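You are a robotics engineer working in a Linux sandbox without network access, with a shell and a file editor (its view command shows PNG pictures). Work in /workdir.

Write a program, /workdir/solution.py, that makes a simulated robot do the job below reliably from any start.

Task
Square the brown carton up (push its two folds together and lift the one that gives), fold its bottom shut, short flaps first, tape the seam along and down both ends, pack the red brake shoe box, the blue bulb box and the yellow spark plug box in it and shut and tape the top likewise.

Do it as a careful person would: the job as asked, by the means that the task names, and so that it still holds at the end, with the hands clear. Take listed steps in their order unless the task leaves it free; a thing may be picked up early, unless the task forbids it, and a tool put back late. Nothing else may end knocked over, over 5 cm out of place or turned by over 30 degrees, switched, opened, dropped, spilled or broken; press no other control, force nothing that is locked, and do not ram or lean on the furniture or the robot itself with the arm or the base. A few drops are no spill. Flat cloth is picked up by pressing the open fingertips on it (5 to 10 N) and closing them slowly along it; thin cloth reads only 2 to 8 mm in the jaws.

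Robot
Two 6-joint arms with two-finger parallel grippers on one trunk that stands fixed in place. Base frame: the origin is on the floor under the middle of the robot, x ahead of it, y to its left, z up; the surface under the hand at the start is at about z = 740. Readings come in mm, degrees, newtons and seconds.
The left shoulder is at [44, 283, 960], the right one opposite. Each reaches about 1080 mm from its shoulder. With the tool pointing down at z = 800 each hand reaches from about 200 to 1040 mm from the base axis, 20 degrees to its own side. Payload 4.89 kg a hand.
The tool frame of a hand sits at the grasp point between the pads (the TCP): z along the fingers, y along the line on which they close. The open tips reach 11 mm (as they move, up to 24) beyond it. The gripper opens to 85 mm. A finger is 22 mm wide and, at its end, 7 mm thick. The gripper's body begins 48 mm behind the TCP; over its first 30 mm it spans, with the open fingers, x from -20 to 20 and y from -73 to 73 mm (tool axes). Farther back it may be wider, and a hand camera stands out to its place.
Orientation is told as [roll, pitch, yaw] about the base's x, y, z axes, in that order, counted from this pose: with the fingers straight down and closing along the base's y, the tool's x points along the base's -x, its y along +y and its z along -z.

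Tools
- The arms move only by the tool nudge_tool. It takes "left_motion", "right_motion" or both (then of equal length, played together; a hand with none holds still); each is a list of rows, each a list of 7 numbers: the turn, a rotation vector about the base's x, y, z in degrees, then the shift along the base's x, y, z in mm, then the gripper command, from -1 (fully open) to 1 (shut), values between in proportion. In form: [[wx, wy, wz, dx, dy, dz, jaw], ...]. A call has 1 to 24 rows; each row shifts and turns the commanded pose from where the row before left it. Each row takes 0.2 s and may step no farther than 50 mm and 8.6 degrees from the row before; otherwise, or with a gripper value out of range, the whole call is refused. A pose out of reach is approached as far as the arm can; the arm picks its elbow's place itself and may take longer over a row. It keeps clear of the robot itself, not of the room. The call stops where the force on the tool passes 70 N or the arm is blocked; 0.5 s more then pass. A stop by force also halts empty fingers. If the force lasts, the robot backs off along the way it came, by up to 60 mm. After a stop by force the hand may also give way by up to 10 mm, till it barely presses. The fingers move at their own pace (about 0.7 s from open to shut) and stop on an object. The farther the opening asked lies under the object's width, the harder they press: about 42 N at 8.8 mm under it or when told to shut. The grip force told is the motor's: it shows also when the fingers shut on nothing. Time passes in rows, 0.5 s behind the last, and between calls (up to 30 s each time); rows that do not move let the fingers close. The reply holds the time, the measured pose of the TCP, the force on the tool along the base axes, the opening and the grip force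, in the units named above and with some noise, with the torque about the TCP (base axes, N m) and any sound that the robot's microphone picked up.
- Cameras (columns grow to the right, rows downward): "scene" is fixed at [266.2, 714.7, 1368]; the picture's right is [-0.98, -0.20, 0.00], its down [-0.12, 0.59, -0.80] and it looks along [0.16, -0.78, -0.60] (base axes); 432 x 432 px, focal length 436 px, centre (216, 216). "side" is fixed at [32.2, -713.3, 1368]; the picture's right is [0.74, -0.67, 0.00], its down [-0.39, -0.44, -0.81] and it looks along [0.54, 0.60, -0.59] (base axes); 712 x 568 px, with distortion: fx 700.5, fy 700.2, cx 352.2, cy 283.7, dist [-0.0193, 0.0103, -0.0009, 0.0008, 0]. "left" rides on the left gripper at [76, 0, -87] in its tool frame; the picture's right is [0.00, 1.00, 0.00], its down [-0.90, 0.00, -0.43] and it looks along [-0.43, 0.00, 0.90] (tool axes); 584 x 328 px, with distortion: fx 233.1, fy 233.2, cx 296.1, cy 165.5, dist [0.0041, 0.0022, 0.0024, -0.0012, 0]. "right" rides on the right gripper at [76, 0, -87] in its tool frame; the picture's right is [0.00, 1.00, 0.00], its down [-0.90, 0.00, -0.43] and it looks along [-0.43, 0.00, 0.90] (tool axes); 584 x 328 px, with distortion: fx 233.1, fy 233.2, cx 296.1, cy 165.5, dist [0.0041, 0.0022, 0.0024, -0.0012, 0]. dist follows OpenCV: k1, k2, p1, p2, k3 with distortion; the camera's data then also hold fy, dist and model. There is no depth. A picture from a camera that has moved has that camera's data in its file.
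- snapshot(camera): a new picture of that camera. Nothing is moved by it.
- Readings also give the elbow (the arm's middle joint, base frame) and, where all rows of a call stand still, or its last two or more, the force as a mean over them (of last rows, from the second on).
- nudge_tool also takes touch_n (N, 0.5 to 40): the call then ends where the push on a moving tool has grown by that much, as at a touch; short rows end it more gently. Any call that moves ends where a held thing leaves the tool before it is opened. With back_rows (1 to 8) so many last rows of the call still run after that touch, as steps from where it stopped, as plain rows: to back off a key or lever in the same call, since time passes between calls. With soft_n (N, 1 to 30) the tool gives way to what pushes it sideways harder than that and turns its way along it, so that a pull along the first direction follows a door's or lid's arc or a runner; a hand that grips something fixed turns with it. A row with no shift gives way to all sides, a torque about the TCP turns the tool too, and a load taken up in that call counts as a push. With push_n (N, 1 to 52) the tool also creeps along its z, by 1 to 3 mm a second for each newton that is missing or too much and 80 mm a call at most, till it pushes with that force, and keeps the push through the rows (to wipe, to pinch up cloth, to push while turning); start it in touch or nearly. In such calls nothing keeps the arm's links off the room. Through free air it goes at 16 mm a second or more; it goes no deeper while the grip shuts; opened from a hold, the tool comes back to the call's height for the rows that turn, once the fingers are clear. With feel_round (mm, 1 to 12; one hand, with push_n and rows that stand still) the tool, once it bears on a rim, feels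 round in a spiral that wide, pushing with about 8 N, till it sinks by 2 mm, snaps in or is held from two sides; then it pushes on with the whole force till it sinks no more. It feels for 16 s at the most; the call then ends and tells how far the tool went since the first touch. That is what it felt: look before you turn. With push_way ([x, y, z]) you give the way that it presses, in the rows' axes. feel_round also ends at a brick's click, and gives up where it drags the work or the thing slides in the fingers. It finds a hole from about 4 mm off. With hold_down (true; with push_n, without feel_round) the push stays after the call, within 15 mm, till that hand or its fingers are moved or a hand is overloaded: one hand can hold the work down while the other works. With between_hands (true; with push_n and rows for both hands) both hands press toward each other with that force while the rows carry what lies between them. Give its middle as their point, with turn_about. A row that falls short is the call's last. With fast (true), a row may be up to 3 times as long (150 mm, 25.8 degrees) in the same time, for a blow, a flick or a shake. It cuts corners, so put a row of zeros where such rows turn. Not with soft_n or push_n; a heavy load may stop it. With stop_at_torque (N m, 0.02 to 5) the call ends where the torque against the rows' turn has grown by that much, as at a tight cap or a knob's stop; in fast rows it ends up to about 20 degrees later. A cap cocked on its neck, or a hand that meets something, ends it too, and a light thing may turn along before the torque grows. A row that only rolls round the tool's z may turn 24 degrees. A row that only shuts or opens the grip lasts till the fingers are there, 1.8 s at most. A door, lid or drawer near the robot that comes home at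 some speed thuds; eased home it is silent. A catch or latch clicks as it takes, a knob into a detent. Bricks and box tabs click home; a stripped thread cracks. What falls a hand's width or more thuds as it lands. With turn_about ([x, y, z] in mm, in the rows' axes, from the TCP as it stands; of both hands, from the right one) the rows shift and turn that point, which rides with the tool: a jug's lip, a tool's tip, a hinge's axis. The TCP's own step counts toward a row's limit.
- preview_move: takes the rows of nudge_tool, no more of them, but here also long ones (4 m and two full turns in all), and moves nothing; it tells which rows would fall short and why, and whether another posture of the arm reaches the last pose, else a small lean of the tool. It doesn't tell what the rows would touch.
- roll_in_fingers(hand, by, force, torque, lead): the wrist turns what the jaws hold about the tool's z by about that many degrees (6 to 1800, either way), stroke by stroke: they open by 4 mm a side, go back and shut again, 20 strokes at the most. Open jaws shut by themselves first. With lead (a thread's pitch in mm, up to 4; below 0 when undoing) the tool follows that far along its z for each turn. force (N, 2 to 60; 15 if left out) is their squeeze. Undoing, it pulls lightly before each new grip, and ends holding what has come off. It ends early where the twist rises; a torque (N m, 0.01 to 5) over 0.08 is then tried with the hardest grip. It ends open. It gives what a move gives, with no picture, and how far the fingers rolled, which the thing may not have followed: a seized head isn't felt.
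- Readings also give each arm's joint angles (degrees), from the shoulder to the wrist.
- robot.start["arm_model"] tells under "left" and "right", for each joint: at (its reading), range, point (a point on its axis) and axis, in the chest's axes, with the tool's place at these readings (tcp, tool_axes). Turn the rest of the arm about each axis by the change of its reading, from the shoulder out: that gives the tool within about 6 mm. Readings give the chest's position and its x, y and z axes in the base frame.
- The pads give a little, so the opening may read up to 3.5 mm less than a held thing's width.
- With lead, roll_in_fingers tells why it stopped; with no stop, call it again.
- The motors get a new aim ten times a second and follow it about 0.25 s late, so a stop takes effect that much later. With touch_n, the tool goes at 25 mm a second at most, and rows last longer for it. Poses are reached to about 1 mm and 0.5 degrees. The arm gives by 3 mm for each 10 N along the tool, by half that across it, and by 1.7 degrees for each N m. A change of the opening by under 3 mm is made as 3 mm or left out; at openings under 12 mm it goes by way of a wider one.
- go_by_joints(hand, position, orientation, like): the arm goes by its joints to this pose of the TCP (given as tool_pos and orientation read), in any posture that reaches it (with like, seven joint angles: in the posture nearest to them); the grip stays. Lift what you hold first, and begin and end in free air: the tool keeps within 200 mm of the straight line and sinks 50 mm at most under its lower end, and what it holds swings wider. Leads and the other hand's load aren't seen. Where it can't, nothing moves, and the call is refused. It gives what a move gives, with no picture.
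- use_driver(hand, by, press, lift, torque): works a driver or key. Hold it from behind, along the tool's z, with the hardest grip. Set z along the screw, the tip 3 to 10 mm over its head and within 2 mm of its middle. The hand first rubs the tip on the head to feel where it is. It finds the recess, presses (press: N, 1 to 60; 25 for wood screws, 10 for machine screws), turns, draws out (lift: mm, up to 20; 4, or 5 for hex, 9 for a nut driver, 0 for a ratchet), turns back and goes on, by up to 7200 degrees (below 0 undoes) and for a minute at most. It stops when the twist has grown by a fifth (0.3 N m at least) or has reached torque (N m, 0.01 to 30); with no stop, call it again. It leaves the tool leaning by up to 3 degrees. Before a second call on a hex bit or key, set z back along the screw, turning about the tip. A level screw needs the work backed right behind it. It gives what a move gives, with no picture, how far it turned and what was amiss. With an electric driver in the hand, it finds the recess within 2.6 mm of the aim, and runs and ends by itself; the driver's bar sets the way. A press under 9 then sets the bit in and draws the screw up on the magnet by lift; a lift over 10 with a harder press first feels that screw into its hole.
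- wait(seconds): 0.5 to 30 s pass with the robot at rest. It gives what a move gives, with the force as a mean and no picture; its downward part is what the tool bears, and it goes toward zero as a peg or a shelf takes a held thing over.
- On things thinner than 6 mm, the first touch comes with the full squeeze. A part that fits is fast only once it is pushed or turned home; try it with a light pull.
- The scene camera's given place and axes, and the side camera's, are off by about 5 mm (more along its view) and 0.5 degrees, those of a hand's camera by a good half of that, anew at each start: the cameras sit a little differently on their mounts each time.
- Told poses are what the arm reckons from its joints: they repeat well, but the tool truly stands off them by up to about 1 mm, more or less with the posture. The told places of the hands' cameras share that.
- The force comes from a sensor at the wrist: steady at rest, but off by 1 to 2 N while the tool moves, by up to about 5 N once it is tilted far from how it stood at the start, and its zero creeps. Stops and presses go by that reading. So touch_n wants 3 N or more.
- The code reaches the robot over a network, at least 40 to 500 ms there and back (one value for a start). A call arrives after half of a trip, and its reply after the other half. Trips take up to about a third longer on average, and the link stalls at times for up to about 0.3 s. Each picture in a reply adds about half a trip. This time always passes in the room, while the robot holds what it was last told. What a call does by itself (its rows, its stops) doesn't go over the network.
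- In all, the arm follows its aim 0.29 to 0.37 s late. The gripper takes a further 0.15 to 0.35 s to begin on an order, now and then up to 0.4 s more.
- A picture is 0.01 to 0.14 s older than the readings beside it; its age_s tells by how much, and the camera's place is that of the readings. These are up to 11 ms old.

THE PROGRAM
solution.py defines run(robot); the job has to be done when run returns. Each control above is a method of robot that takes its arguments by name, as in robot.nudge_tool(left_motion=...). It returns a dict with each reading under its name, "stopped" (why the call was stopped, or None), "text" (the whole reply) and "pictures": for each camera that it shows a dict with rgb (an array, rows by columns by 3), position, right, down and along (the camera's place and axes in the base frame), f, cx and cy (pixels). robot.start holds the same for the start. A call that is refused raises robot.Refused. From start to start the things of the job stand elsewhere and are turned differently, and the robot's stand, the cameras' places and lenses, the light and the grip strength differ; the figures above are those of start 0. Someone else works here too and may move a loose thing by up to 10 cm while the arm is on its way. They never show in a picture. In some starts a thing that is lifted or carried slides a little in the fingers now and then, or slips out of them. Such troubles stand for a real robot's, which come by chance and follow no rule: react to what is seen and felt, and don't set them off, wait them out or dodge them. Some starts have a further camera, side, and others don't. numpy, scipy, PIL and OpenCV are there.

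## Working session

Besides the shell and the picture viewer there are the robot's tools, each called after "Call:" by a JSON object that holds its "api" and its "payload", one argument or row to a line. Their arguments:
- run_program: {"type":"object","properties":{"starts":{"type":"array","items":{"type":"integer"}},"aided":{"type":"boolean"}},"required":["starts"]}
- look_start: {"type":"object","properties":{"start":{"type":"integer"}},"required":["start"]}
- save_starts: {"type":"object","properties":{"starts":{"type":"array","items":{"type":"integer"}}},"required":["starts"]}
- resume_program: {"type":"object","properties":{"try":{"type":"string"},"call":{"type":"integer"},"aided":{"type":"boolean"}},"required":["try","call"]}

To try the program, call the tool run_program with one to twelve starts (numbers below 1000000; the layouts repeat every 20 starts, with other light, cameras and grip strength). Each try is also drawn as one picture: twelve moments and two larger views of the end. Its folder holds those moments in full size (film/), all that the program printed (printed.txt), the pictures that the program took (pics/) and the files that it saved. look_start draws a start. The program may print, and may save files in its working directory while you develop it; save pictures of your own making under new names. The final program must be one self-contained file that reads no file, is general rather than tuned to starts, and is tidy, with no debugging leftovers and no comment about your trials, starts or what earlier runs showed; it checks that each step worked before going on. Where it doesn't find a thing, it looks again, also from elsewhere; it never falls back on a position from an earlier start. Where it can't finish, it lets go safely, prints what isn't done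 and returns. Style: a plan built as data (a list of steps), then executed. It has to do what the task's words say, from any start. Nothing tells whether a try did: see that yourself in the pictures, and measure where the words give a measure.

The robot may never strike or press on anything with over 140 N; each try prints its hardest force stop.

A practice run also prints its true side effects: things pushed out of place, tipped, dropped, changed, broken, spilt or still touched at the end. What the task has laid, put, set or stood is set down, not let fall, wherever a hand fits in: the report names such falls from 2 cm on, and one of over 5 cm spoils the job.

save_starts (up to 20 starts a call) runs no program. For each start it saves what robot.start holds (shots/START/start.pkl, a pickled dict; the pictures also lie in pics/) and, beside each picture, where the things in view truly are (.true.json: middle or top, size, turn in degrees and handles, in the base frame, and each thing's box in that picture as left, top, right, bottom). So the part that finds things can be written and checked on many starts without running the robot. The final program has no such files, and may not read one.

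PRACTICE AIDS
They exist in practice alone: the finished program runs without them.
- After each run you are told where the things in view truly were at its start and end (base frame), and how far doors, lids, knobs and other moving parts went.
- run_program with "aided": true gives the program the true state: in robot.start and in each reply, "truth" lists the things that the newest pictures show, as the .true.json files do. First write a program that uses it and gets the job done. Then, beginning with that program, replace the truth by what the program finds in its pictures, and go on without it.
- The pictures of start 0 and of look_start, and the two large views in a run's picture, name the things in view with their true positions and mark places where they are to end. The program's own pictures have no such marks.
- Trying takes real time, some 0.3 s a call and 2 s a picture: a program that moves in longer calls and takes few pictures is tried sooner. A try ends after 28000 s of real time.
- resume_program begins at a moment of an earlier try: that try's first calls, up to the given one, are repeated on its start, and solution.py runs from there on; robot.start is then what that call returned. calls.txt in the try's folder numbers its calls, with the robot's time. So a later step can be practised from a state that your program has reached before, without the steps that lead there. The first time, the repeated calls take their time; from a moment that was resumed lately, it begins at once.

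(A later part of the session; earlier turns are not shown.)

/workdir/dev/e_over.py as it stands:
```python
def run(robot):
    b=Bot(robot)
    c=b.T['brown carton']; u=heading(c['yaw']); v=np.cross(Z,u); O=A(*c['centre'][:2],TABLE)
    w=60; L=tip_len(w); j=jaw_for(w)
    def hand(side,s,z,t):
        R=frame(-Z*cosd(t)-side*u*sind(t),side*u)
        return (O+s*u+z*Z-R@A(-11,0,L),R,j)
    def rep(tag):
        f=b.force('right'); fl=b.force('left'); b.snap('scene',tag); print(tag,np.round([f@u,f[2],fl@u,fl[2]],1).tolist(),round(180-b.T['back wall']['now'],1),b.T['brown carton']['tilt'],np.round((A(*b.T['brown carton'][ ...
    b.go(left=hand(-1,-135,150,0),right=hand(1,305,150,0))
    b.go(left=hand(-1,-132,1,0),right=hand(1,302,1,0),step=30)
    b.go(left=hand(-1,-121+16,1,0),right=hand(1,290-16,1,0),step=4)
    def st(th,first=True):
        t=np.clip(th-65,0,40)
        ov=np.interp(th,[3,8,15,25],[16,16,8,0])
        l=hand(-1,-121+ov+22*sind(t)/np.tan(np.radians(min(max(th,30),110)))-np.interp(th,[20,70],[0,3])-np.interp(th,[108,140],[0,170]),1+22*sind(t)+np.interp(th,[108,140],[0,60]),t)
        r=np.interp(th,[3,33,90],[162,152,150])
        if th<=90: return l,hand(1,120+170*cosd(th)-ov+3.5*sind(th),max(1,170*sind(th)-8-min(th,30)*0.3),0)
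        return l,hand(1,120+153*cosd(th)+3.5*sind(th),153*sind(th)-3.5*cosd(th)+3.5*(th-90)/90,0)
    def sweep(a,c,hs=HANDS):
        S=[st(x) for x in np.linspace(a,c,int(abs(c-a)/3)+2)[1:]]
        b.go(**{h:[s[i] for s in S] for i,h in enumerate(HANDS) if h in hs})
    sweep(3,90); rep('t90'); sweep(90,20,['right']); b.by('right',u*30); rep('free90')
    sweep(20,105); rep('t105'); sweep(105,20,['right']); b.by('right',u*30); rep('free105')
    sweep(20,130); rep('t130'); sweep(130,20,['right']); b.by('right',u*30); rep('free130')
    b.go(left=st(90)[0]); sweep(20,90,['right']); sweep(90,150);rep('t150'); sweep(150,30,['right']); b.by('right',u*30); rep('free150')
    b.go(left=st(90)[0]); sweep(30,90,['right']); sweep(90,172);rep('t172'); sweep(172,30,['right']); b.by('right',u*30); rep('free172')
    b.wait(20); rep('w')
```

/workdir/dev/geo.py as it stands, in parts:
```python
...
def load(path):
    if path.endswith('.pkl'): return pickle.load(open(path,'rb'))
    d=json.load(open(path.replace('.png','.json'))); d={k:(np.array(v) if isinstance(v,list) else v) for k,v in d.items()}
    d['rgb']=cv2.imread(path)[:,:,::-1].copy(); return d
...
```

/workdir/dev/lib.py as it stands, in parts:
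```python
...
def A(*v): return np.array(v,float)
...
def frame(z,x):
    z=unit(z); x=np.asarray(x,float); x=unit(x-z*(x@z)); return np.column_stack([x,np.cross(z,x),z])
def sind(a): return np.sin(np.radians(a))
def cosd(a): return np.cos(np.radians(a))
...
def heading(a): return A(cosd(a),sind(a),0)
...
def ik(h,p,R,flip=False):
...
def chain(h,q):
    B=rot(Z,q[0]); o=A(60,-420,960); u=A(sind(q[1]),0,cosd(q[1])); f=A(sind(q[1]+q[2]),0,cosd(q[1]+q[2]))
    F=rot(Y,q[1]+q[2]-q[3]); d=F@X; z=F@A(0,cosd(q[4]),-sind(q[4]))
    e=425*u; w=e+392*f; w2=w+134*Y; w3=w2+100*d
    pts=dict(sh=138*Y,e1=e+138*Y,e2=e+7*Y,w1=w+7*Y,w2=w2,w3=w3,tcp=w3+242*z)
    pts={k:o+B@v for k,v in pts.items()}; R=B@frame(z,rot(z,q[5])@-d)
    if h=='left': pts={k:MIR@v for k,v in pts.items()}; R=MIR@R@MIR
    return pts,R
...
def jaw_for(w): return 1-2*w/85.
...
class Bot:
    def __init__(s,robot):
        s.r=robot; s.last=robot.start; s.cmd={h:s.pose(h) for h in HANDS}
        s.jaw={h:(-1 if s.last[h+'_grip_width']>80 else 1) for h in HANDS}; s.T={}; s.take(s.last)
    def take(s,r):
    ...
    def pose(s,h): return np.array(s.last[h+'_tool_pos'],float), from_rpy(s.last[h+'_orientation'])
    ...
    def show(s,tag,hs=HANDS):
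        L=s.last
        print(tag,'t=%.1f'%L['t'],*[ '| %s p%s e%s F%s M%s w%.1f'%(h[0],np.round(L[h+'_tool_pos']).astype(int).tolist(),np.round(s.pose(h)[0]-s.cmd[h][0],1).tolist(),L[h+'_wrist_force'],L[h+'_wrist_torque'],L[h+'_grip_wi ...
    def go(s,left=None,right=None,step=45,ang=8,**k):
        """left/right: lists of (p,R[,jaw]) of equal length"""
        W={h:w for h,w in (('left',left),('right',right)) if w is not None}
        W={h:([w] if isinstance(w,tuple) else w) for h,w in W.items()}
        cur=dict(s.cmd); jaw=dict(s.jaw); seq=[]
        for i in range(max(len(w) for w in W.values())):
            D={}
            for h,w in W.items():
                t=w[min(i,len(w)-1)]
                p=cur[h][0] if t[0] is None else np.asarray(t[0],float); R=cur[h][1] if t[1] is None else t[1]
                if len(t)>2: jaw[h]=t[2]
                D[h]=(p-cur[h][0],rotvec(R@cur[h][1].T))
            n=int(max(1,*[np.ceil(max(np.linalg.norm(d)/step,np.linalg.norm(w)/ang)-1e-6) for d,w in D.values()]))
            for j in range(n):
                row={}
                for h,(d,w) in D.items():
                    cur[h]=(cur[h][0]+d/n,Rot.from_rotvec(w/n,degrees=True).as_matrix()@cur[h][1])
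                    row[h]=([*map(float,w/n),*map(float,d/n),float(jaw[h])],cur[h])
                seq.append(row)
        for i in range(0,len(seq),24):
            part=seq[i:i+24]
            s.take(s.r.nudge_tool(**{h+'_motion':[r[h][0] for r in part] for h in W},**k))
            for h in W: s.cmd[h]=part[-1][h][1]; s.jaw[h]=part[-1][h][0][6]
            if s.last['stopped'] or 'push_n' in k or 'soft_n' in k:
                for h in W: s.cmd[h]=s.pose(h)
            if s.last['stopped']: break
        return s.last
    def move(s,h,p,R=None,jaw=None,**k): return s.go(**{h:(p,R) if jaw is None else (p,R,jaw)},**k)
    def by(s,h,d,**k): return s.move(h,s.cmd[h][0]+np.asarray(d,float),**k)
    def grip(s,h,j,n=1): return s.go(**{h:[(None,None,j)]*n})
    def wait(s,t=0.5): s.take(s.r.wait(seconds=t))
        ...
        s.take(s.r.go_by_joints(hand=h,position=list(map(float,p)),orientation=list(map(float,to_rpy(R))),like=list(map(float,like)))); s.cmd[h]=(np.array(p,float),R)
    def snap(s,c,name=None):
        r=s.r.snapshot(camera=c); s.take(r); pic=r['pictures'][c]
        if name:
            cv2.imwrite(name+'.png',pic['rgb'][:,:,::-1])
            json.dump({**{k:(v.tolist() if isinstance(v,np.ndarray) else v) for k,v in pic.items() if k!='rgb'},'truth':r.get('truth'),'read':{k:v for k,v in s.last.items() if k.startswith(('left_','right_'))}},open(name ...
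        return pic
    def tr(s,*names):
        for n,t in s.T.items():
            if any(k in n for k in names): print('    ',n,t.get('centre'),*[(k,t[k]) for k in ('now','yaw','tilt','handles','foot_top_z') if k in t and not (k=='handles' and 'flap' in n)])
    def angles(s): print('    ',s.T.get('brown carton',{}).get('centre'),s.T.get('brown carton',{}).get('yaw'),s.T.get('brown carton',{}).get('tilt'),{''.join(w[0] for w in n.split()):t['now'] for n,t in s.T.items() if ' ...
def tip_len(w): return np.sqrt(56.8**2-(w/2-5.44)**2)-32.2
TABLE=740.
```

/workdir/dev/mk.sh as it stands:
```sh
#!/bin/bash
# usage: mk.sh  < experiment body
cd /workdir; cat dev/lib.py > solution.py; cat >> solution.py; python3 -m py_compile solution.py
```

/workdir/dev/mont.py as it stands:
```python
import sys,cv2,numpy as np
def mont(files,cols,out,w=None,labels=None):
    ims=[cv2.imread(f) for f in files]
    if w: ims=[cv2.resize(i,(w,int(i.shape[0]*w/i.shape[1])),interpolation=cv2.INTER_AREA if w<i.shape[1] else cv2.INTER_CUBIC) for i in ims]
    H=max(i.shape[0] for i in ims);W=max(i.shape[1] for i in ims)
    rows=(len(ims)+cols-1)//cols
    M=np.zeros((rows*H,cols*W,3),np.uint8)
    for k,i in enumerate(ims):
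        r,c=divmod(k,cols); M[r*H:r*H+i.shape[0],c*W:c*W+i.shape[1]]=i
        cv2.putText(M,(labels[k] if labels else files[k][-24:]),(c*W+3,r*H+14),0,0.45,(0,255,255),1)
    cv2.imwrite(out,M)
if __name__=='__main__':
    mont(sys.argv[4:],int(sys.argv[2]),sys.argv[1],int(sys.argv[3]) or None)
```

Call:
{"api": "run_program", "payload": {
  "starts": [15],
  "aided": true
}}

```text
start 15: the program ran to its end; ended at 135 s after 42 calls; force stops 0; side effects: none; picture: runs/008_start15/film.png
truly, at the start (base frame, mm): brown carton middle [495.0, -230.0, 742.0], turned -86.0 degrees; red brake shoe box middle [525.0, 62.0, 776.0], turned -170.0 degrees; brown carton inside top [451.0, -233.0, 828.0], turned -86.0 degrees; blue bulb box middle [515.0, 152.0, 780.0], turned -174.0 degrees; yellow spark plug box middle [506.0, 236.0, 771.0], turned -177.0 degrees; spares board middle [515.0, 152.0, 749.0], turned -174.0 degrees; brown carton back wall middle [508.0, -399.0, 752.0], turned to 178.0 degrees (shut 90.0, open 0.0); brown carton back bottom flap middle [414.0, -406.0, 752.0], turned to 0.0 degrees (shut 90.0, open 0.0); brown carton right wall middle [511.0, -435.0, 745.0], turned to 2.0 degrees (shut 90.0, open 0.0); brown carton back top flap middle [602.0, -392.0, 752.0], turned to 0.0 degrees (shut 90.0, open 0.0); brown carton right bottom flap middle [421.0, -441.0, 745.0], turned to -0.0 degrees (shut 90.0, open 0.0); brown carton right top flap middle [600.0, -428.0, 745.0], turned to -0.0 degrees (shut 90.0, open 0.0); water tub middle [816.0, 250.0, 767.0], turned -90.0 degrees; brown carton left wall middle [493.0, -195.0, 749.0], turned to 2.0 degrees (shut 90.0, open 0.0); brown carton front bottom flap middle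 [402.0, -237.0, 742.0], turned to 0.0 degrees (shut 90.0, open 0.0); brown carton front top flap middle [589.0, -223.0, 742.0], turned to 0.0 degrees (shut 90.0, open 0.0)
truly, at the end (base frame, mm): brown carton middle [495.0, -229.0, 742.0], turned -86.0 degrees; red brake shoe box middle [523.0, 130.0, 776.0], turned -179.0 degrees; brown carton inside top [451.0, -232.0, 828.0], turned -86.0 degrees; blue bulb box middle [517.0, 181.0, 780.0], turned -179.0 degrees; yellow spark plug box middle [506.0, 237.0, 771.0], turned -177.0 degrees; spares board middle [515.0, 153.0, 749.0], turned -174.0 degrees; red tape gun middle [436.0, -635.0, 769.0], turned -4.0 degrees; brown carton right wall middle [509.0, -433.0, 754.0], turned to 8.3 degrees (shut 90.0, open 0.0); brown carton back wall middle [506.0, -397.0, 770.0], turned to 171.7 degrees (shut 90.0, open 0.0); brown carton right top flap middle [598.0, -427.0, 754.0], turned to -0.0 degrees (shut 90.0, open 0.0); brown carton right bottom flap middle [419.0, -439.0, 754.0], turned to -0.0 degrees (shut 90.0, open 0.0); brown carton back top flap middle [600.0, -391.0, 770.0], turned to 0.0 degrees (shut 90.0, open 0.0); brown carton back bottom flap middle [413.0, -403.0, 770.0], turned to 0.0 degrees (shut 90.0, open 0.0); brown carton left wall middle [493.0, -193.0, 758.0], turned to 8.3 degrees (shut 90.0, open 0.0); yellow duster middle [659.0, -793.0, 762.0], its own corners [[719.0, -770.0, 745.0], [765.0, -834.0, 757.0], [609.0, -734.0, 783.0], [655.0, -703.0, 741.0]], 20% lying open; brown carton left bottom flap middle [403.0, -199.0, 758.0], turned to 0.0 degrees (shut 90.0, open 0.0)
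truly, parts that move: brown carton back wall turns from 90 (shut) to 0 (open) degrees: 178 at the start, 90.7 to 178 on the way, 171.7 at the end; brown carton back bottom flap turns from 90 (shut) to 0 (open) degrees: 0 at the start, 0 to 0 on the way, 0 at the end; brown carton right wall turns from 90 (shut) to 0 (open) degrees: 2 at the start, 2 to 89.3 on the way, 8.3 at the end; brown carton back top flap turns from 90 (shut) to 0 (open) degrees: 0 at the start, 0 to 0 on the way, 0 at the end; brown carton right bottom flap turns from 90 (shut) to 0 (open) degrees: -0 at the start, -0 to -0 on the way, -0 at the end; brown carton right top flap turns from 90 (shut) to 0 (open) degrees: -0 at the start, -0 to -0 on the way, -0 at the end; brown carton left wall turns from 90 (shut) to 0 (open) degrees: 2 at the start, 2 to 89.3 on the way, 8.3 at the end; brown carton front bottom flap turns from 90 (shut) to 0 (open) degrees: 0 at the start, 0 to 0.1 on the way, 0.1 at the end
t90 [1.5, 0.2, -2.0, -1.0] 89.3 0 -1.0 None
free90 [-0.2, -0.5, -1.1, -0.4] 25.9 0 -6.0 None
t105 [0.2, -0.1, 9.6, 25.0] 7.9 0 -4.0 None
free105 [-0.3, 0.0, 6.9, 25.4] 7.9 0 -4.0 None
t130 [-0.2, 0.2, -1.6, -0.7] 8.3 0 -1.0 None
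free130 [-0.6, -0.4, -1.3, -0.8] 8.3 0 -1.0 None
t150 [-0.2, 0.1, -1.0, -0.7] 8.3 0 -1.0 None
free150 [-0.3, 0.2, -0.8, -0.4] 8.3 0 -1.0 None
t172 [0.2, 0.2, -1.5, -0.5] 8.3 0 -1.0 None
free172 [-0.3, -0.3, -1.0, -0.3] 8.3 0 -1.0 None
w [-0.7, -0.5, -1.5, -0.3] 8.3 0 -1.0 None
```

```bash
cd /workdir; python3 - <<'EOF'
s=open('dev/e_over.py').read()
s=s.replace("-np.interp(th,[108,140],[0,170])","").replace("+np.interp(th,[108,140],[0,60])","")
s=s[:s.index("    sweep(3,90); rep")]+'''    sweep(3,110); rep('t110')
    p,R=b.cmd['left']; b.move('left',p-300*R[:,2]); rep('alone')
    for top in (125,150,174):
        sweep(110 if top==125 else 112,top,['right']); rep('t%d'%top)
        if top==125: sweep(top,112,['right']); continue
        sweep(top,20,['right']); b.by('right',u*30); rep('free%d'%top); b.wait(20); rep('w')
        if top==174: break
        O=A(*b.T['brown carton']['centre'][:2],TABLE)
        l=st(100)[0]; b.move('left',l[0]-100*l[1][:,2],l[1]); b.go(left=l); sweep(20,112,['right']); b.move('left',p-300*R[:,2],R)
'''
open('dev/e_over.py','w').write(s)
EOF
dev/mk.sh < dev/e_over.py
```

```text
(no output)
```

Call:
{"api": "run_program", "payload": {
  "starts": [15],
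  "aided": true
}}

```text
start 15: the program ran to its end; ended at 93 s after 30 calls; force stops 2, the hardest at 92 N; side effects: spares carton right is still touched; picture: runs/009_start15/film.png
truly, at the start (base frame, mm): brown carton middle [495.0, -230.0, 742.0], turned -86.0 degrees; red brake shoe box middle [525.0, 62.0, 776.0], turned -170.0 degrees; brown carton inside top [451.0, -233.0, 828.0], turned -86.0 degrees; blue bulb box middle [515.0, 152.0, 780.0], turned -174.0 degrees; yellow spark plug box middle [506.0, 236.0, 771.0], turned -177.0 degrees; spares board middle [515.0, 152.0, 749.0], turned -174.0 degrees; brown carton back wall middle [508.0, -399.0, 752.0], turned to 178.0 degrees (shut 90.0, open 0.0); brown carton back bottom flap middle [414.0, -406.0, 752.0], turned to 0.0 degrees (shut 90.0, open 0.0); brown carton right wall middle [511.0, -435.0, 745.0], turned to 2.0 degrees (shut 90.0, open 0.0); brown carton back top flap middle [602.0, -392.0, 752.0], turned to 0.0 degrees (shut 90.0, open 0.0); brown carton right bottom flap middle [421.0, -441.0, 745.0], turned to -0.0 degrees (shut 90.0, open 0.0); brown carton right top flap middle [600.0, -428.0, 745.0], turned to -0.0 degrees (shut 90.0, open 0.0); water tub middle [816.0, 250.0, 767.0], turned -90.0 degrees; brown carton left wall middle [493.0, -195.0, 749.0], turned to 2.0 degrees (shut 90.0, open 0.0); brown carton front bottom flap middle [402.0, -237.0, 742.0], turned to 0.0 degrees (shut 90.0, open 0.0); brown carton front top flap middle [589.0, -223.0, 742.0], turned to 0.0 degrees (shut 90.0, open 0.0)
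truly, at the end (base frame, mm): brown carton middle [488.0, -64.0, 771.0], turned -85.0 degrees; red brake shoe box middle [522.0, 72.0, 776.0], turned -170.0 degrees; brown carton inside top [445.0, -88.0, 855.0], turned -85.0 degrees; blue bulb box middle [515.0, 152.0, 780.0], turned -174.0 degrees; yellow spark plug box middle [506.0, 236.0, 771.0], turned -177.0 degrees; brown carton right wall middle [499.0, -199.0, 826.0], turned to 92.1 degrees (shut 90.0, open 0.0); brown carton right top flap middle [589.0, -192.0, 826.0], turned to 0.1 degrees (shut 90.0, open 0.0); brown carton right bottom flap middle [410.0, -207.0, 826.0], turned to 0.0 degrees (shut 90.0, open 0.0); brown carton left wall middle [479.0, 36.0, 885.0], turned to 92.1 degrees (shut 90.0, open 0.0); brown carton back wall middle [491.0, -100.0, 941.0], turned to 87.9 degrees (shut 90.0, open 0.0); brown carton left bottom flap middle [390.0, 29.0, 885.0], turned to 0.0 degrees (shut 90.0, open 0.0); brown carton left top flap middle [569.0, 44.0, 885.0], turned to 0.0 degrees (shut 90.0, open 0.0); brown carton back top flap middle [584.0, -92.0, 941.0], turned to 0.2 degrees (shut 90.0, open 0.0); brown carton back bottom flap middle [397.0, -107.0, 941.0], turned to 0.2 degrees (shut 90.0, open 0.0); brown carton front top flap middle [581.0, -56.0, 771.0], turned to 0.1 degrees (shut 90.0, open 0.0); brown carton front bottom flap middle [394.0, -72.0, 771.0], turned to 0.6 degrees (shut 90.0, open 0.0)
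truly, parts that move: brown carton back wall turns from 90 (shut) to 0 (open) degrees: 178 at the start, 45 to 178 on the way, 87.9 at the end; brown carton back bottom flap turns from 90 (shut) to 0 (open) degrees: 0 at the start, 0 to 0.2 on the way, 0.2 at the end; brown carton right wall turns from 90 (shut) to 0 (open) degrees: 2 at the start, 2 to 135 on the way, 92.1 at the end; brown carton back top flap turns from 90 (shut) to 0 (open) degrees: 0 at the start, 0 to 0.2 on the way, 0.2 at the end; brown carton right bottom flap turns from 90 (shut) to 0 (open) degrees: -0 at the start, -0 to -0 on the way, 0 at the end; brown carton right top flap turns from 90 (shut) to 0 (open) degrees: -0 at the start, -0 to 0.1 on the way, 0.1 at the end; brown carton left wall turns from 90 (shut) to 0 (open) degrees: 2 at the start, 2 to 135 on the way, 92.1 at the end; brown carton front bottom flap turns from 90 (shut) to 0 (open) degrees: 0 at the start, 0 to 0.6 on the way, 0.6 at the end
t110 [6.4, 0.1, 1.9, 28.1] 124.0 4 31.0 None
alone [0.8, 1.0, -1.5, -0.6] 118.7 0 26.0 None
t125 [0.8, 0.6, -1.6, -0.5] 129.2 0 14.0 None
t150 [5.0, 10.9, -1.0, 0.0] 135.0 0 -38.0 None
free150 [-0.6, -0.3, -1.5, -0.4] 118.3 0 -38.0 None
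w [-0.8, -0.1, -1.3, -0.3] 118.2 0 -38.0 None
t174 [0.9, 4.7, -1.3, -0.5] 99.3 14 -127.0 stopped in row 12 (right hand): the force on the tool passed its limit at 85 N (the readings are from after the stop); the commanded pose is now the measured one
free174 [0.2, 0.0, -1.3, -0.7] 92.1 14 -128.0 None
w [0.2, -0.1, -1.4, -0.9] 92.1 14 -128.0 None
```

View /workdir/runs/009_start15/film.png

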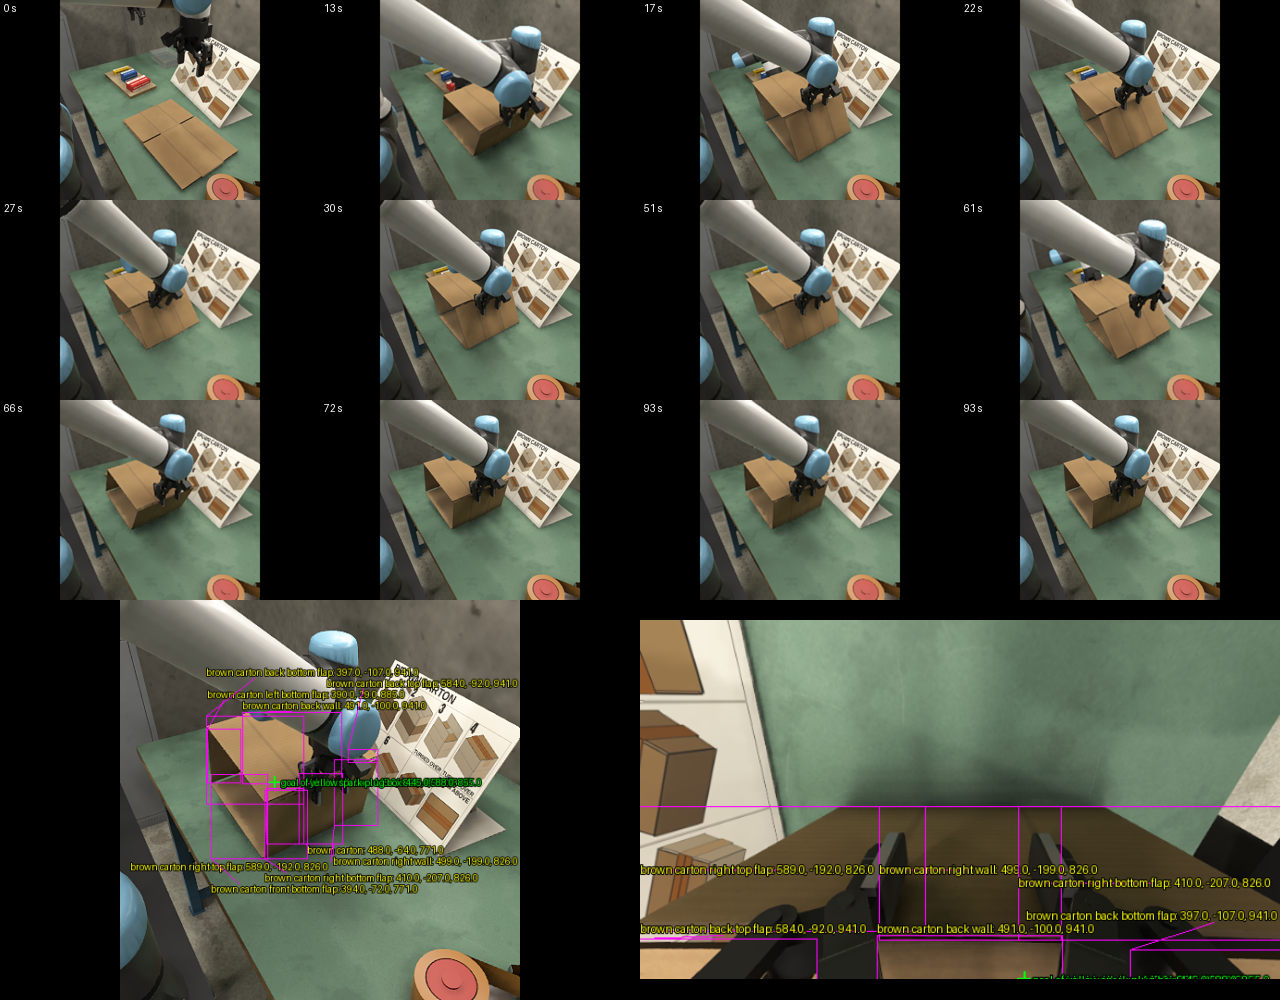

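```bash
cd /workdir; R=runs/009_start15; cat $R/calls.txt | tr '\n' ';'; python3 - <<'EOF'
import json
for n in ('t110','alone','t125','t150','free150'):
    d=json.load(open(f'/workdir/runs/009_start15/{n}.json'))['read']; print(n,d['right_tool_pos'],d['right_joint angles'],d['left_tool_pos'],d['right_grip_width'])
EOF
sed -i "s/^            if s.last\['stopped'\]: break/            if s.last['stopped']:\n                if 'touch_n' not in k: print('  STOP',s.last['t'],s.last['stopped'][:130])\n                break/" dev/lib.py
python3 dev/mont.py /tmp/a.png 4 432 $R/t110.png $R/t125.png $R/t150.png $R/free150.png
```

```text
1 3.4 s nudge_tool;2 5.3 s nudge_tool;3 7.6 s nudge_tool;4 13.3 s nudge_tool;5 16.6 s nudge_tool;6 16.9 s snapshot;7 19.3 s nudge_tool;8 19.5 s snapshot;9 21.7 s nudge_tool;10 21.9 s snapshot;11 24.0 s nudge_tool;12 27.5 s nudge_tool;13 27.7 s snapshot;14 29.1 s nudge_tool;15 30.3 s nudge_tool;16 30.5 s snapshot;17 51.3 s wait;18 51.5 s snapshot;19 53.4 s nudge_tool;20 54.9 s nudge_tool;21 60.6 s nudge_tool;22 63.7 s nudge_tool;23 66.0 s nudge_tool;24 69.1 s nudge_tool;25 69.3 s snapshot;26 70.9 s nudge_tool;27 72.0 s nudge_tool;28 72.2 s snapshot;29 93.0 s wait;30 93.2 s snapshot;t110 [500.7, -313.1, 905.5] [-3.3, 2.9, 0.0, 124.3, 127.2, 90.5, -97.1] [485.4, -79.5, 775.2] 60.5
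alone [500.6, -311.2, 905.5] [-3.3, 2.9, 0.0, 124.3, 127.1, 90.1, -97.2] [471.5, 112.3, 992.7] 60.5
t125 [498.5, -275.4, 888.3] [1.4, 5.7, 0.0, 124.4, 130.0, 90.1, -92.5] [471.5, 112.3, 992.8] 60.5
t150 [496.2, -230.7, 846.0] [7.1, 12.1, 0.0, 125.1, 137.5, 90.0, -86.7] [471.4, 112.4, 992.8] 67.5
free150 [497.9, -273.3, 859.7] [1.6, 8.8, 0.0, 126.4, 135.4, 89.9, -92.3] [471.5, 112.3, 992.8] 60.5
```

View /tmp/a.png

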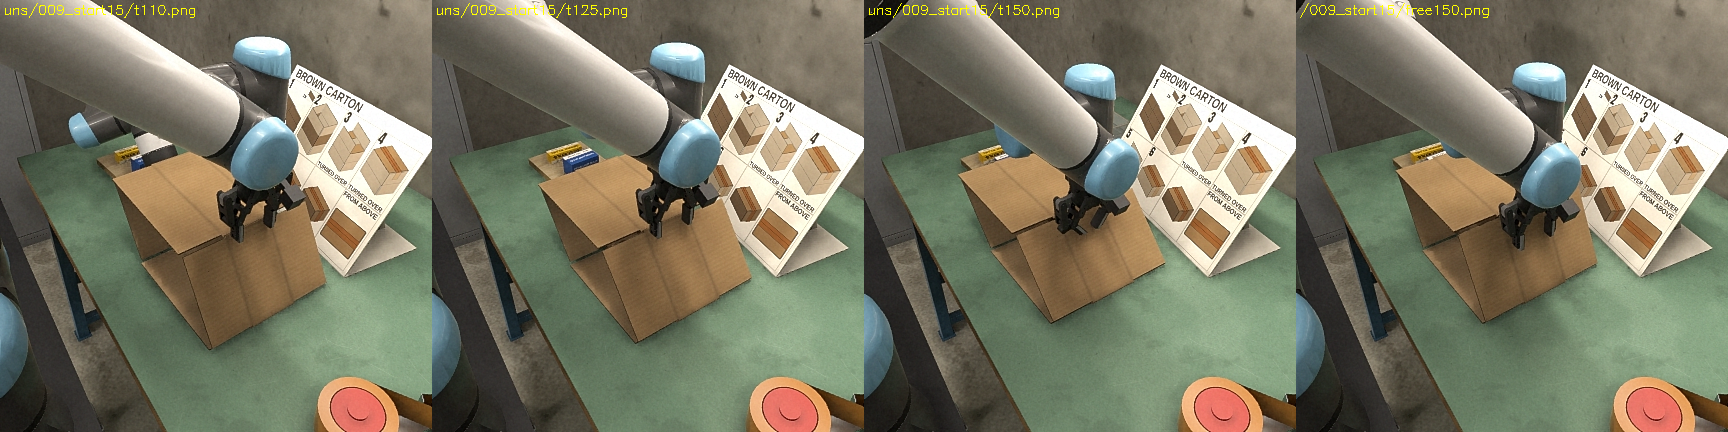

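```bash
cd /workdir; sed -i "s/s.jaw={h:(-1 if s.last\[h+'_grip_width'\]>80 else 1) for h in HANDS}/s.jaw={h:(1 if s.last[h+'_finger_force']>10 else float(np.clip(jaw_for(s.last[h+'_grip_width']),-1,1))) for h in HANDS}/" dev/lib.py
dev/mk.sh <<'EOF'
def run(robot):
    b=Bot(robot)
    b.by('right',[0,-60,30],step=5); b.snap('scene','a'); b.angles(); b.show('',['right'])
    b.by('right',[0,-100,60],step=10); b.snap('scene','b'); b.angles(); b.show('',['right'])
    b.wait(25); b.snap('scene','c'); b.angles()
EOF
```

```text
(no output)
```

Call:
{"api": "resume_program", "payload": {
  "try": "009_start15",
  "call": 15,
  "aided": true
}}

```text
start 15: the program ran to its end; ended at 64 s after 6 calls; force stops 0; side effects: none; picture: runs/010_start15/film.png
truly, at the start (base frame, mm): brown carton middle [495.0, -230.0, 742.0], turned -86.0 degrees; red brake shoe box middle [525.0, 62.0, 776.0], turned -170.0 degrees; brown carton inside top [451.0, -233.0, 828.0], turned -86.0 degrees; blue bulb box middle [515.0, 152.0, 780.0], turned -174.0 degrees; yellow spark plug box middle [506.0, 236.0, 771.0], turned -177.0 degrees; spares board middle [515.0, 152.0, 749.0], turned -174.0 degrees; brown carton back wall middle [508.0, -399.0, 752.0], turned to 178.0 degrees (shut 90.0, open 0.0); brown carton back bottom flap middle [414.0, -406.0, 752.0], turned to 0.0 degrees (shut 90.0, open 0.0); brown carton right wall middle [511.0, -435.0, 745.0], turned to 2.0 degrees (shut 90.0, open 0.0); brown carton back top flap middle [602.0, -392.0, 752.0], turned to 0.0 degrees (shut 90.0, open 0.0); brown carton right bottom flap middle [421.0, -441.0, 745.0], turned to -0.0 degrees (shut 90.0, open 0.0); brown carton right top flap middle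 [600.0, -428.0, 745.0], turned to -0.0 degrees (shut 90.0, open 0.0); water tub middle [816.0, 250.0, 767.0], turned -90.0 degrees; brown carton left wall middle [493.0, -195.0, 749.0], turned to 2.0 degrees (shut 90.0, open 0.0); brown carton front bottom flap middle [402.0, -237.0, 742.0], turned to 0.0 degrees (shut 90.0, open 0.0); brown carton front top flap middle [589.0, -223.0, 742.0], turned to 0.0 degrees (shut 90.0, open 0.0)
truly, at the end (base frame, mm): brown carton middle [493.0, -192.0, 742.0], turned -86.0 degrees; red brake shoe box middle [523.0, 80.0, 776.0], turned -170.0 degrees; brown carton inside top [449.0, -195.0, 828.0], turned -86.0 degrees; blue bulb box middle [515.0, 152.0, 780.0], turned -174.0 degrees; yellow spark plug box middle [506.0, 237.0, 771.0], turned -177.0 degrees; brown carton right wall middle [502.0, -320.0, 828.0], turned to 85.2 degrees (shut 90.0, open 0.0); brown carton right bottom flap middle [412.0, -326.0, 828.0], turned to -0.0 degrees (shut 90.0, open 0.0); brown carton right top flap middle [591.0, -315.0, 828.0], turned to -0.0 degrees (shut 90.0, open 0.0); brown carton back wall middle [494.0, -206.0, 915.0], turned to 94.8 degrees (shut 90.0, open 0.0); brown carton back bottom flap middle [401.0, -212.0, 915.0], turned to 0.0 degrees (shut 90.0, open 0.0); spares board middle [515.0, 152.0, 749.0], turned -174.0 degrees; brown carton left wall middle [486.0, -77.0, 829.0], turned to 85.2 degrees (shut 90.0, open 0.0); brown carton back top flap middle [588.0, -200.0, 915.0], turned to 0.0 degrees (shut 90.0, open 0.0); red tape gun middle [436.0, -625.0, 769.0], turned 4.0 degrees; brown carton left bottom flap middle [396.0, -83.0, 829.0], turned to 0.0 degrees (shut 90.0, open 0.0); brown carton left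 top flap middle [576.0, -72.0, 829.0], turned to 0.0 degrees (shut 90.0, open 0.0)
truly, parts that move: brown carton back wall turns from 90 (shut) to 0 (open) degrees: 178 at the start, 45 to 178 on the way, 94.8 at the end; brown carton back bottom flap turns from 90 (shut) to 0 (open) degrees: 0 at the start, 0 to 0 on the way, 0 at the end; brown carton right wall turns from 90 (shut) to 0 (open) degrees: 2 at the start, 2 to 135 on the way, 85.2 at the end; brown carton back top flap turns from 90 (shut) to 0 (open) degrees: 0 at the start, 0 to 0 on the way, 0 at the end; brown carton right bottom flap turns from 90 (shut) to 0 (open) degrees: -0 at the start, -0 to -0 on the way, -0 at the end; brown carton right top flap turns from 90 (shut) to 0 (open) degrees: -0 at the start, -0 to -0 on the way, -0 at the end; brown carton left wall turns from 90 (shut) to 0 (open) degrees: 2 at the start, 2 to 135 on the way, 85.2 at the end; brown carton front bottom flap turns from 90 (shut) to 0 (open) degrees: 0 at the start, 0 to 0.1 on the way, 0.1 at the end
     [493.0, -192.0, 742.0] -86.0 0 {'rw': 88.2, 'rbf': -0.0, 'rtf': -0.0, 'bw': 91.8, 'fbf': 0.1, 'ftf': 0.1, 'bbf': 0.0, 'btf': 0.0, 'lw': 88.2, 'lbf': 0.0}
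 t=34.0 | r p[498, -333, 889] e[-0.4, 0.2, -0.4] F[-0.1, 0.1, -0.8] M[0.01, 0.0, -0.02] w60.5 
     [493.0, -192.0, 742.0] -86.0 0 {'rw': 85.2, 'rbf': -0.0, 'rtf': -0.0, 'bw': 94.8, 'bbf': 0.0, 'btf': 0.0, 'lw': 85.2, 'lbf': 0.0, 'ltf': 0.0}
 t=37.6 | r p[498, -433, 949] e[-0.4, 0.4, -0.3] F[0.3, 0.7, -0.3] M[-0.09, 0.04, -0.01] w60.5 
     [493.0, -192.0, 742.0] -86.0 0 {'rw': 85.2, 'rbf': -0.0, 'rtf': -0.0, 'bw': 94.8, 'bbf': 0.0, 'btf': 0.0, 'lw': 85.2, 'lbf': 0.0, 'ltf': 0.0}
```

```bash
cd /workdir
python3 - <<'EOF'
s=open('dev/lib.py').read()
s=s.replace("    def snap(s","""    def jpath(s,h,p,R):
        p0,Ra=s.cmd[h]; q0=ik(h,p0,Ra); q1=ik(h,np.asarray(p,float),R); n=int(np.abs(q1-q0).max()/5)+2
        return [(p0+(p-p0)*t,chain(h,q0+(q1-q0)*t)[1]) for t in np.linspace(0,1,n)[1:]]
    def jmove(s,h,p,R,jaw=None):
        if jaw is not None: s.jaw[h]=jaw
        return s.go(**{h:s.jpath(h,p,R)})
    def snap(s""")
s+='''
def gun_pose(P,m,psi,grip=55):
    a=-Z*cosd(psi)+m*sind(psi); c=np.cross(Z,m); bb=np.cross(c,a)
    return (P-(239.2-grip)*a+35.5*bb+2*c, frame(-c,a))
'''
open('dev/lib.py','w').write(s)
EOF
cat > dev/e_tape.py <<'EOF'
def run(robot):
    b=Bot(robot); h='right'
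    g=b.T['red tape gun']; a=heading(g['yaw']); H=np.array(g['handles'][0])
    c=b.T['brown carton']; u=heading(c['yaw']); v=np.cross(Z,u); O=A(*c['centre'][:2],TABLE)
    R=frame(-Z,a); P=H+55*a+[0,0,2]
    b.jmove(h,P+[0,0,130],R,jaw_for(55)); b.move(h,P,step=30); b.grip(h,1); b.by(h,[0,0,200],step=20); b.snap(h,'held')
    m=-u; S=O+260*u+10*v+A(0,0,13+12.5)
    b.jmove(h,*gun_pose(S+[0,0,80],m,0)); b.wait(1); b.show('up',[h]); print(b.last['right_joint angles']); b.snap('side','up'); b.tr('gun')
    b.jmove('left',O-90*u+90*v+[0,0,130],frame(-Z*cosd(20)+u*sind(20),-u),1); b.by('left',[0,0,-85]); b.by('left',[0,0,-25],touch_n=5); b.by('left',[0,0,-8]); b.show('hold',['left'])
    b.snap('left','l0')
    b.move(h,*gun_pose(S+[0,0,10],m,0)); b.by(h,[0,0,-20],touch_n=4); b.show('touch',[h]); print(b.pose(h)[0]-gun_pose(S,m,0)[0])
    b.by(h,[0,0,-2]); b.show('press',[h])
    for i in range(4):
        b.by(h,m*20,step=5); b.show('drag',[h])
    b.snap('left','l1'); b.snap('side','s1'); b.tr('gun')
EOF
dev/mk.sh < dev/e_tape.py
```

```text
(no output)
```

Call:
{"api": "run_program", "payload": {
  "starts": [2],
  "aided": true
}}

```text
start 2: the program ran to its end; ended at 46 s after 24 calls; force stops 0; side effects: spares carton left top is still touched; parcel gun is still touched; picture: runs/011_start2/film.png
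truly, at the start (base frame, mm): brown carton middle [583.0, -195.0, 742.0], turned -66.0 degrees; red brake shoe box middle [582.0, 99.0, 776.0], turned 121.0 degrees; brown carton inside top [543.0, -213.0, 828.0], turned -66.0 degrees; blue bulb box middle [662.0, 141.0, 780.0], turned 118.0 degrees; yellow spark plug box middle [738.0, 180.0, 771.0], turned 114.0 degrees; brown carton back bottom flap middle [568.0, -388.0, 752.0], turned to 0.0 degrees (shut 90.0, open 0.0); brown carton right bottom flap middle [586.0, -419.0, 745.0], turned to -0.0 degrees (shut 90.0, open 0.0); brown carton back wall middle [654.0, -350.0, 752.0], turned to 178.0 degrees (shut 90.0, open 0.0); spares board middle [662.0, 141.0, 749.0], turned 118.0 degrees; red tape gun middle [667.0, -613.0, 769.0], turned 0.0 degrees; brown carton back top flap middle [739.0, -311.0, 752.0], turned to 0.0 degrees (shut 90.0, open 0.0); brown carton front bottom flap middle [498.0, -234.0, 742.0], turned to 0.0 degrees (shut 90.0, open 0.0); brown carton left bottom flap middle [487.0, -200.0, 749.0], turned to 0.0 degrees (shut 90.0, open 0.0); brown carton left wall middle [569.0, -163.0, 749.0], turned to 2.0 degrees (shut 90.0, open 0.0); brown carton front top flap middle [669.0, -156.0, 742.0], turned to 0.0 degrees (shut 90.0, open 0.0); brown carton left top flap middle [651.0, -126.0, 749.0], turned to 0.0 degrees (shut 90.0, open 0.0)
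truly, at the end (base frame, mm): brown carton middle [583.0, -195.0, 742.0], turned -66.0 degrees; red brake shoe box middle [582.0, 99.0, 776.0], turned 121.0 degrees; blue bulb box middle [662.0, 141.0, 780.0], turned 118.0 degrees; yellow spark plug box middle [738.0, 180.0, 771.0], turned 114.0 degrees; brown carton left top flap middle [651.0, -126.0, 749.0], turned to 0.3 degrees (shut 90.0, open 0.0); red tape gun middle [684.0, -405.0, 906.0], turned 133.0 degrees; brown carton front top flap middle [669.0, -156.0, 742.0], turned to 0.0 degrees (shut 90.0, open 0.0); brown carton left wall middle [569.0, -163.0, 749.0], turned to 2.0 degrees (shut 90.0, open 0.0); brown carton left bottom flap middle [487.0, -200.0, 749.0], turned to 0.0 degrees (shut 90.0, open 0.0); brown carton back wall middle [654.0, -350.0, 751.0], turned to 178.0 degrees (shut 90.0, open 0.0); brown carton front bottom flap middle [498.0, -234.0, 742.0], turned to 0.0 degrees (shut 90.0, open 0.0); brown carton back top flap middle [739.0, -311.0, 751.0], turned to 0.0 degrees (shut 90.0, open 0.0); spares board middle [662.0, 141.0, 749.0], turned 118.0 degrees; brown carton back bottom flap middle [568.0, -389.0, 751.0], turned to 0.0 degrees (shut 90.0, open 0.0)
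truly, parts that move: brown carton back bottom flap turns from 90 (shut) to 0 (open) degrees: 0 at the start, 0 to 0 on the way, 0 at the end; brown carton right bottom flap turns from 90 (shut) to 0 (open) degrees: -0 at the start, -0 to -0 on the way, -0 at the end; brown carton back wall turns from 90 (shut) to 0 (open) degrees: 178 at the start, 178 to 178 on the way, 178 at the end; brown carton back top flap turns from 90 (shut) to 0 (open) degrees: 0 at the start, 0 to 0 on the way, 0 at the end; brown carton front bottom flap turns from 90 (shut) to 0 (open) degrees: 0 at the start, 0 to 0 on the way, 0 at the end; brown carton left bottom flap turns from 90 (shut) to 0 (open) degrees: 0 at the start, 0 to 0 on the way, 0 at the end; brown carton left wall turns from 90 (shut) to 0 (open) degrees: 2 at the start, 2 to 2 on the way, 2 at the end; brown carton front top flap turns from 90 (shut) to 0 (open) degrees: 0 at the start, 0 to 0 on the way, 0 at the end
up t=25.9 | r p[709, -463, 1029] e[-1.4, -1.0, -0.8] F[-1.1, -0.3, -6.0] M[0.17, -0.18, 0.05] w22.1 
[-35.6, 39.6, 0.0, 116.4, 246.0, 30.3, 0.0]
     red tape gun [716.0, -478.0, 990.0] ('yaw', 156.0) ('tilt', 90) ('handles', [[710.0, -463.0, 1083.0]]) ('foot_top_z', [836.0, 1144.0])
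hold t=33.3 | l p[629, -76, 773] e[-0.2, 0.0, 7.4] F[-3.7, 2.3, 15.5] M[0.01, 0.11, 0.04] w0.0 
touch t=36.8 | r p[709, -462, 946] e[0.0, 0.0, 0.0] F[-1.2, -0.1, -1.6] M[0.18, -0.1, -0.05] w22.1 stopped in row 1 (right hand): the force on the tool changed by as much as was asked; the commanded pose now lies on the row's line, as far along as the tool got
[-1.49904169 -0.80121041 -4.2       ]
press t=37.9 | r p[709, -463, 945] e[0.0, -0.2, 1.1] F[-0.7, -0.3, 1.4] M[0.23, -0.08, -0.03] w22.1 
drag t=39.6 | r p[701, -444, 945] e[-0.1, 0.2, 1.1] F[-0.7, -1.5, 2.8] M[0.23, -0.1, 0.08] w22.1 
drag t=41.4 | r p[693, -426, 945] e[-0.0, -0.5, 1.2] F[-0.8, -1.3, 4.2] M[0.24, -0.1, 0.0] w22.1 
drag t=43.1 | r p[685, -408, 945] e[0.3, 0.1, 1.5] F[-0.6, -2.0, 5.1] M[0.22, -0.02, 0.1] w22.1 
drag t=44.9 | r p[677, -389, 945] e[0.4, 0.1, 1.7] F[-0.9, -1.6, 4.0] M[0.25, -0.11, 0.05] w22.1 
     red tape gun [684.0, -405.0, 906.0] ('yaw', 133.0) ('tilt', 90) ('handles', [[677.0, -390.0, 1000.0]]) ('foot_top_z', [752.0, 1060.0])
```

```bash
cd /workdir; R=runs/011_start2; python3 dev/mont.py /tmp/a.png 2 800 $R/held.png $R/l1.png $R/up.png $R/s1.png
```

```text
(no output)
```

View /tmp/a.png

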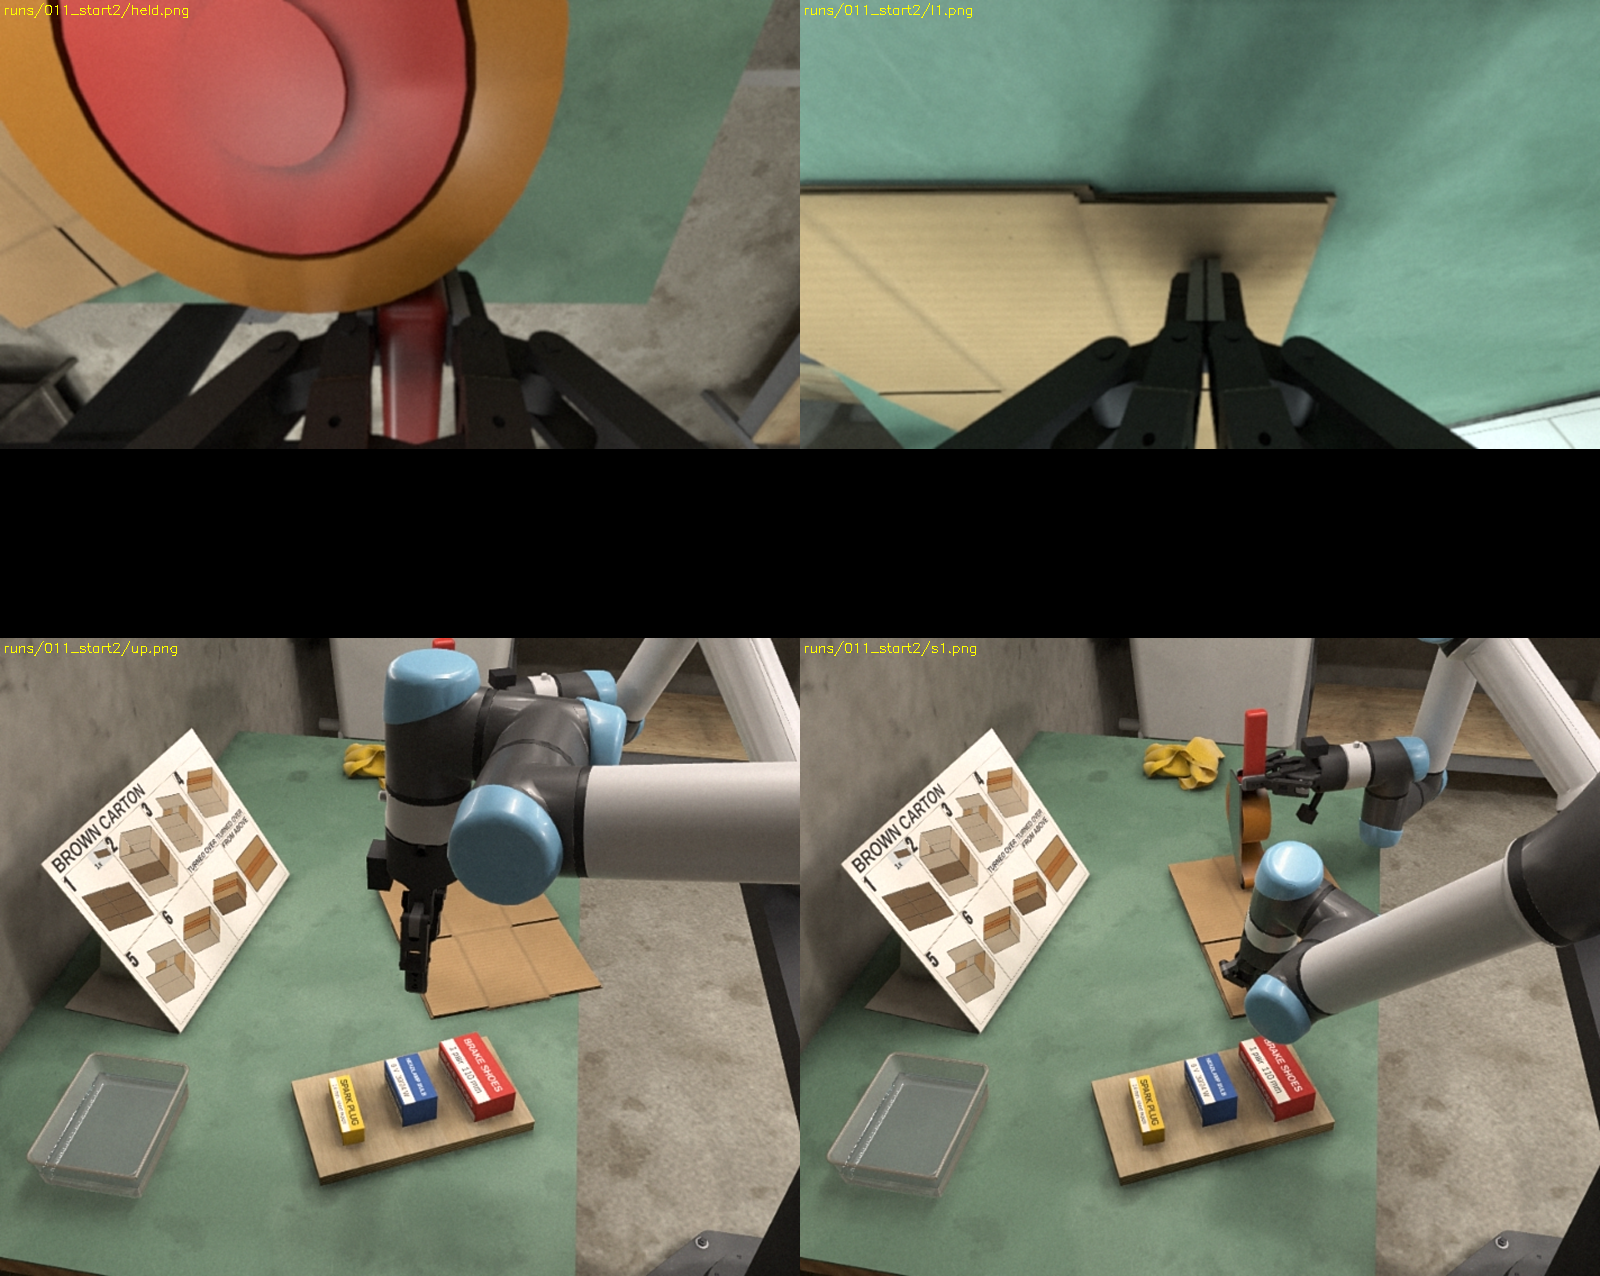

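```bash
cd /workdir; dev/mk.sh <<'EOF'
def run(robot):
    b=Bot(robot); h='right'
    u=heading(-66); m=-u; v=np.cross(Z,u)
    p,R=b.cmd[h]; P=p+R@A(184.2,35.5,2)
    b.snap('scene','c0')
    b.move(h,*gun_pose(P+[0,0,15],m,0),step=5); b.show('up',[h])
    b.move(h,*gun_pose(P+[0,0,50]+20*m,m,0),step=5); b.show('up',[h]);b.snap('scene','c1')
    b.move(h,*gun_pose(P+[0,0,50]+50*m,m,0),step=5); b.show('on',[h])
    P=P+[0,0,50]+50*m
    for psi in (20,35,45,55,65):
        b.move(h,*gun_pose(P,m,psi),ang=3); b.show('psi%d'%psi,[h]); b.snap('scene','p%d'%psi)
    b.by(h,m*15,step=5); b.show('pull',[h]); b.snap('scene','pull')
    b.by(h,[0,0,100],step=15); b.show('away',[h]); b.snap('scene','away'); print(b.last['text'][-300:])
EOF
```

```text
(no output)
```

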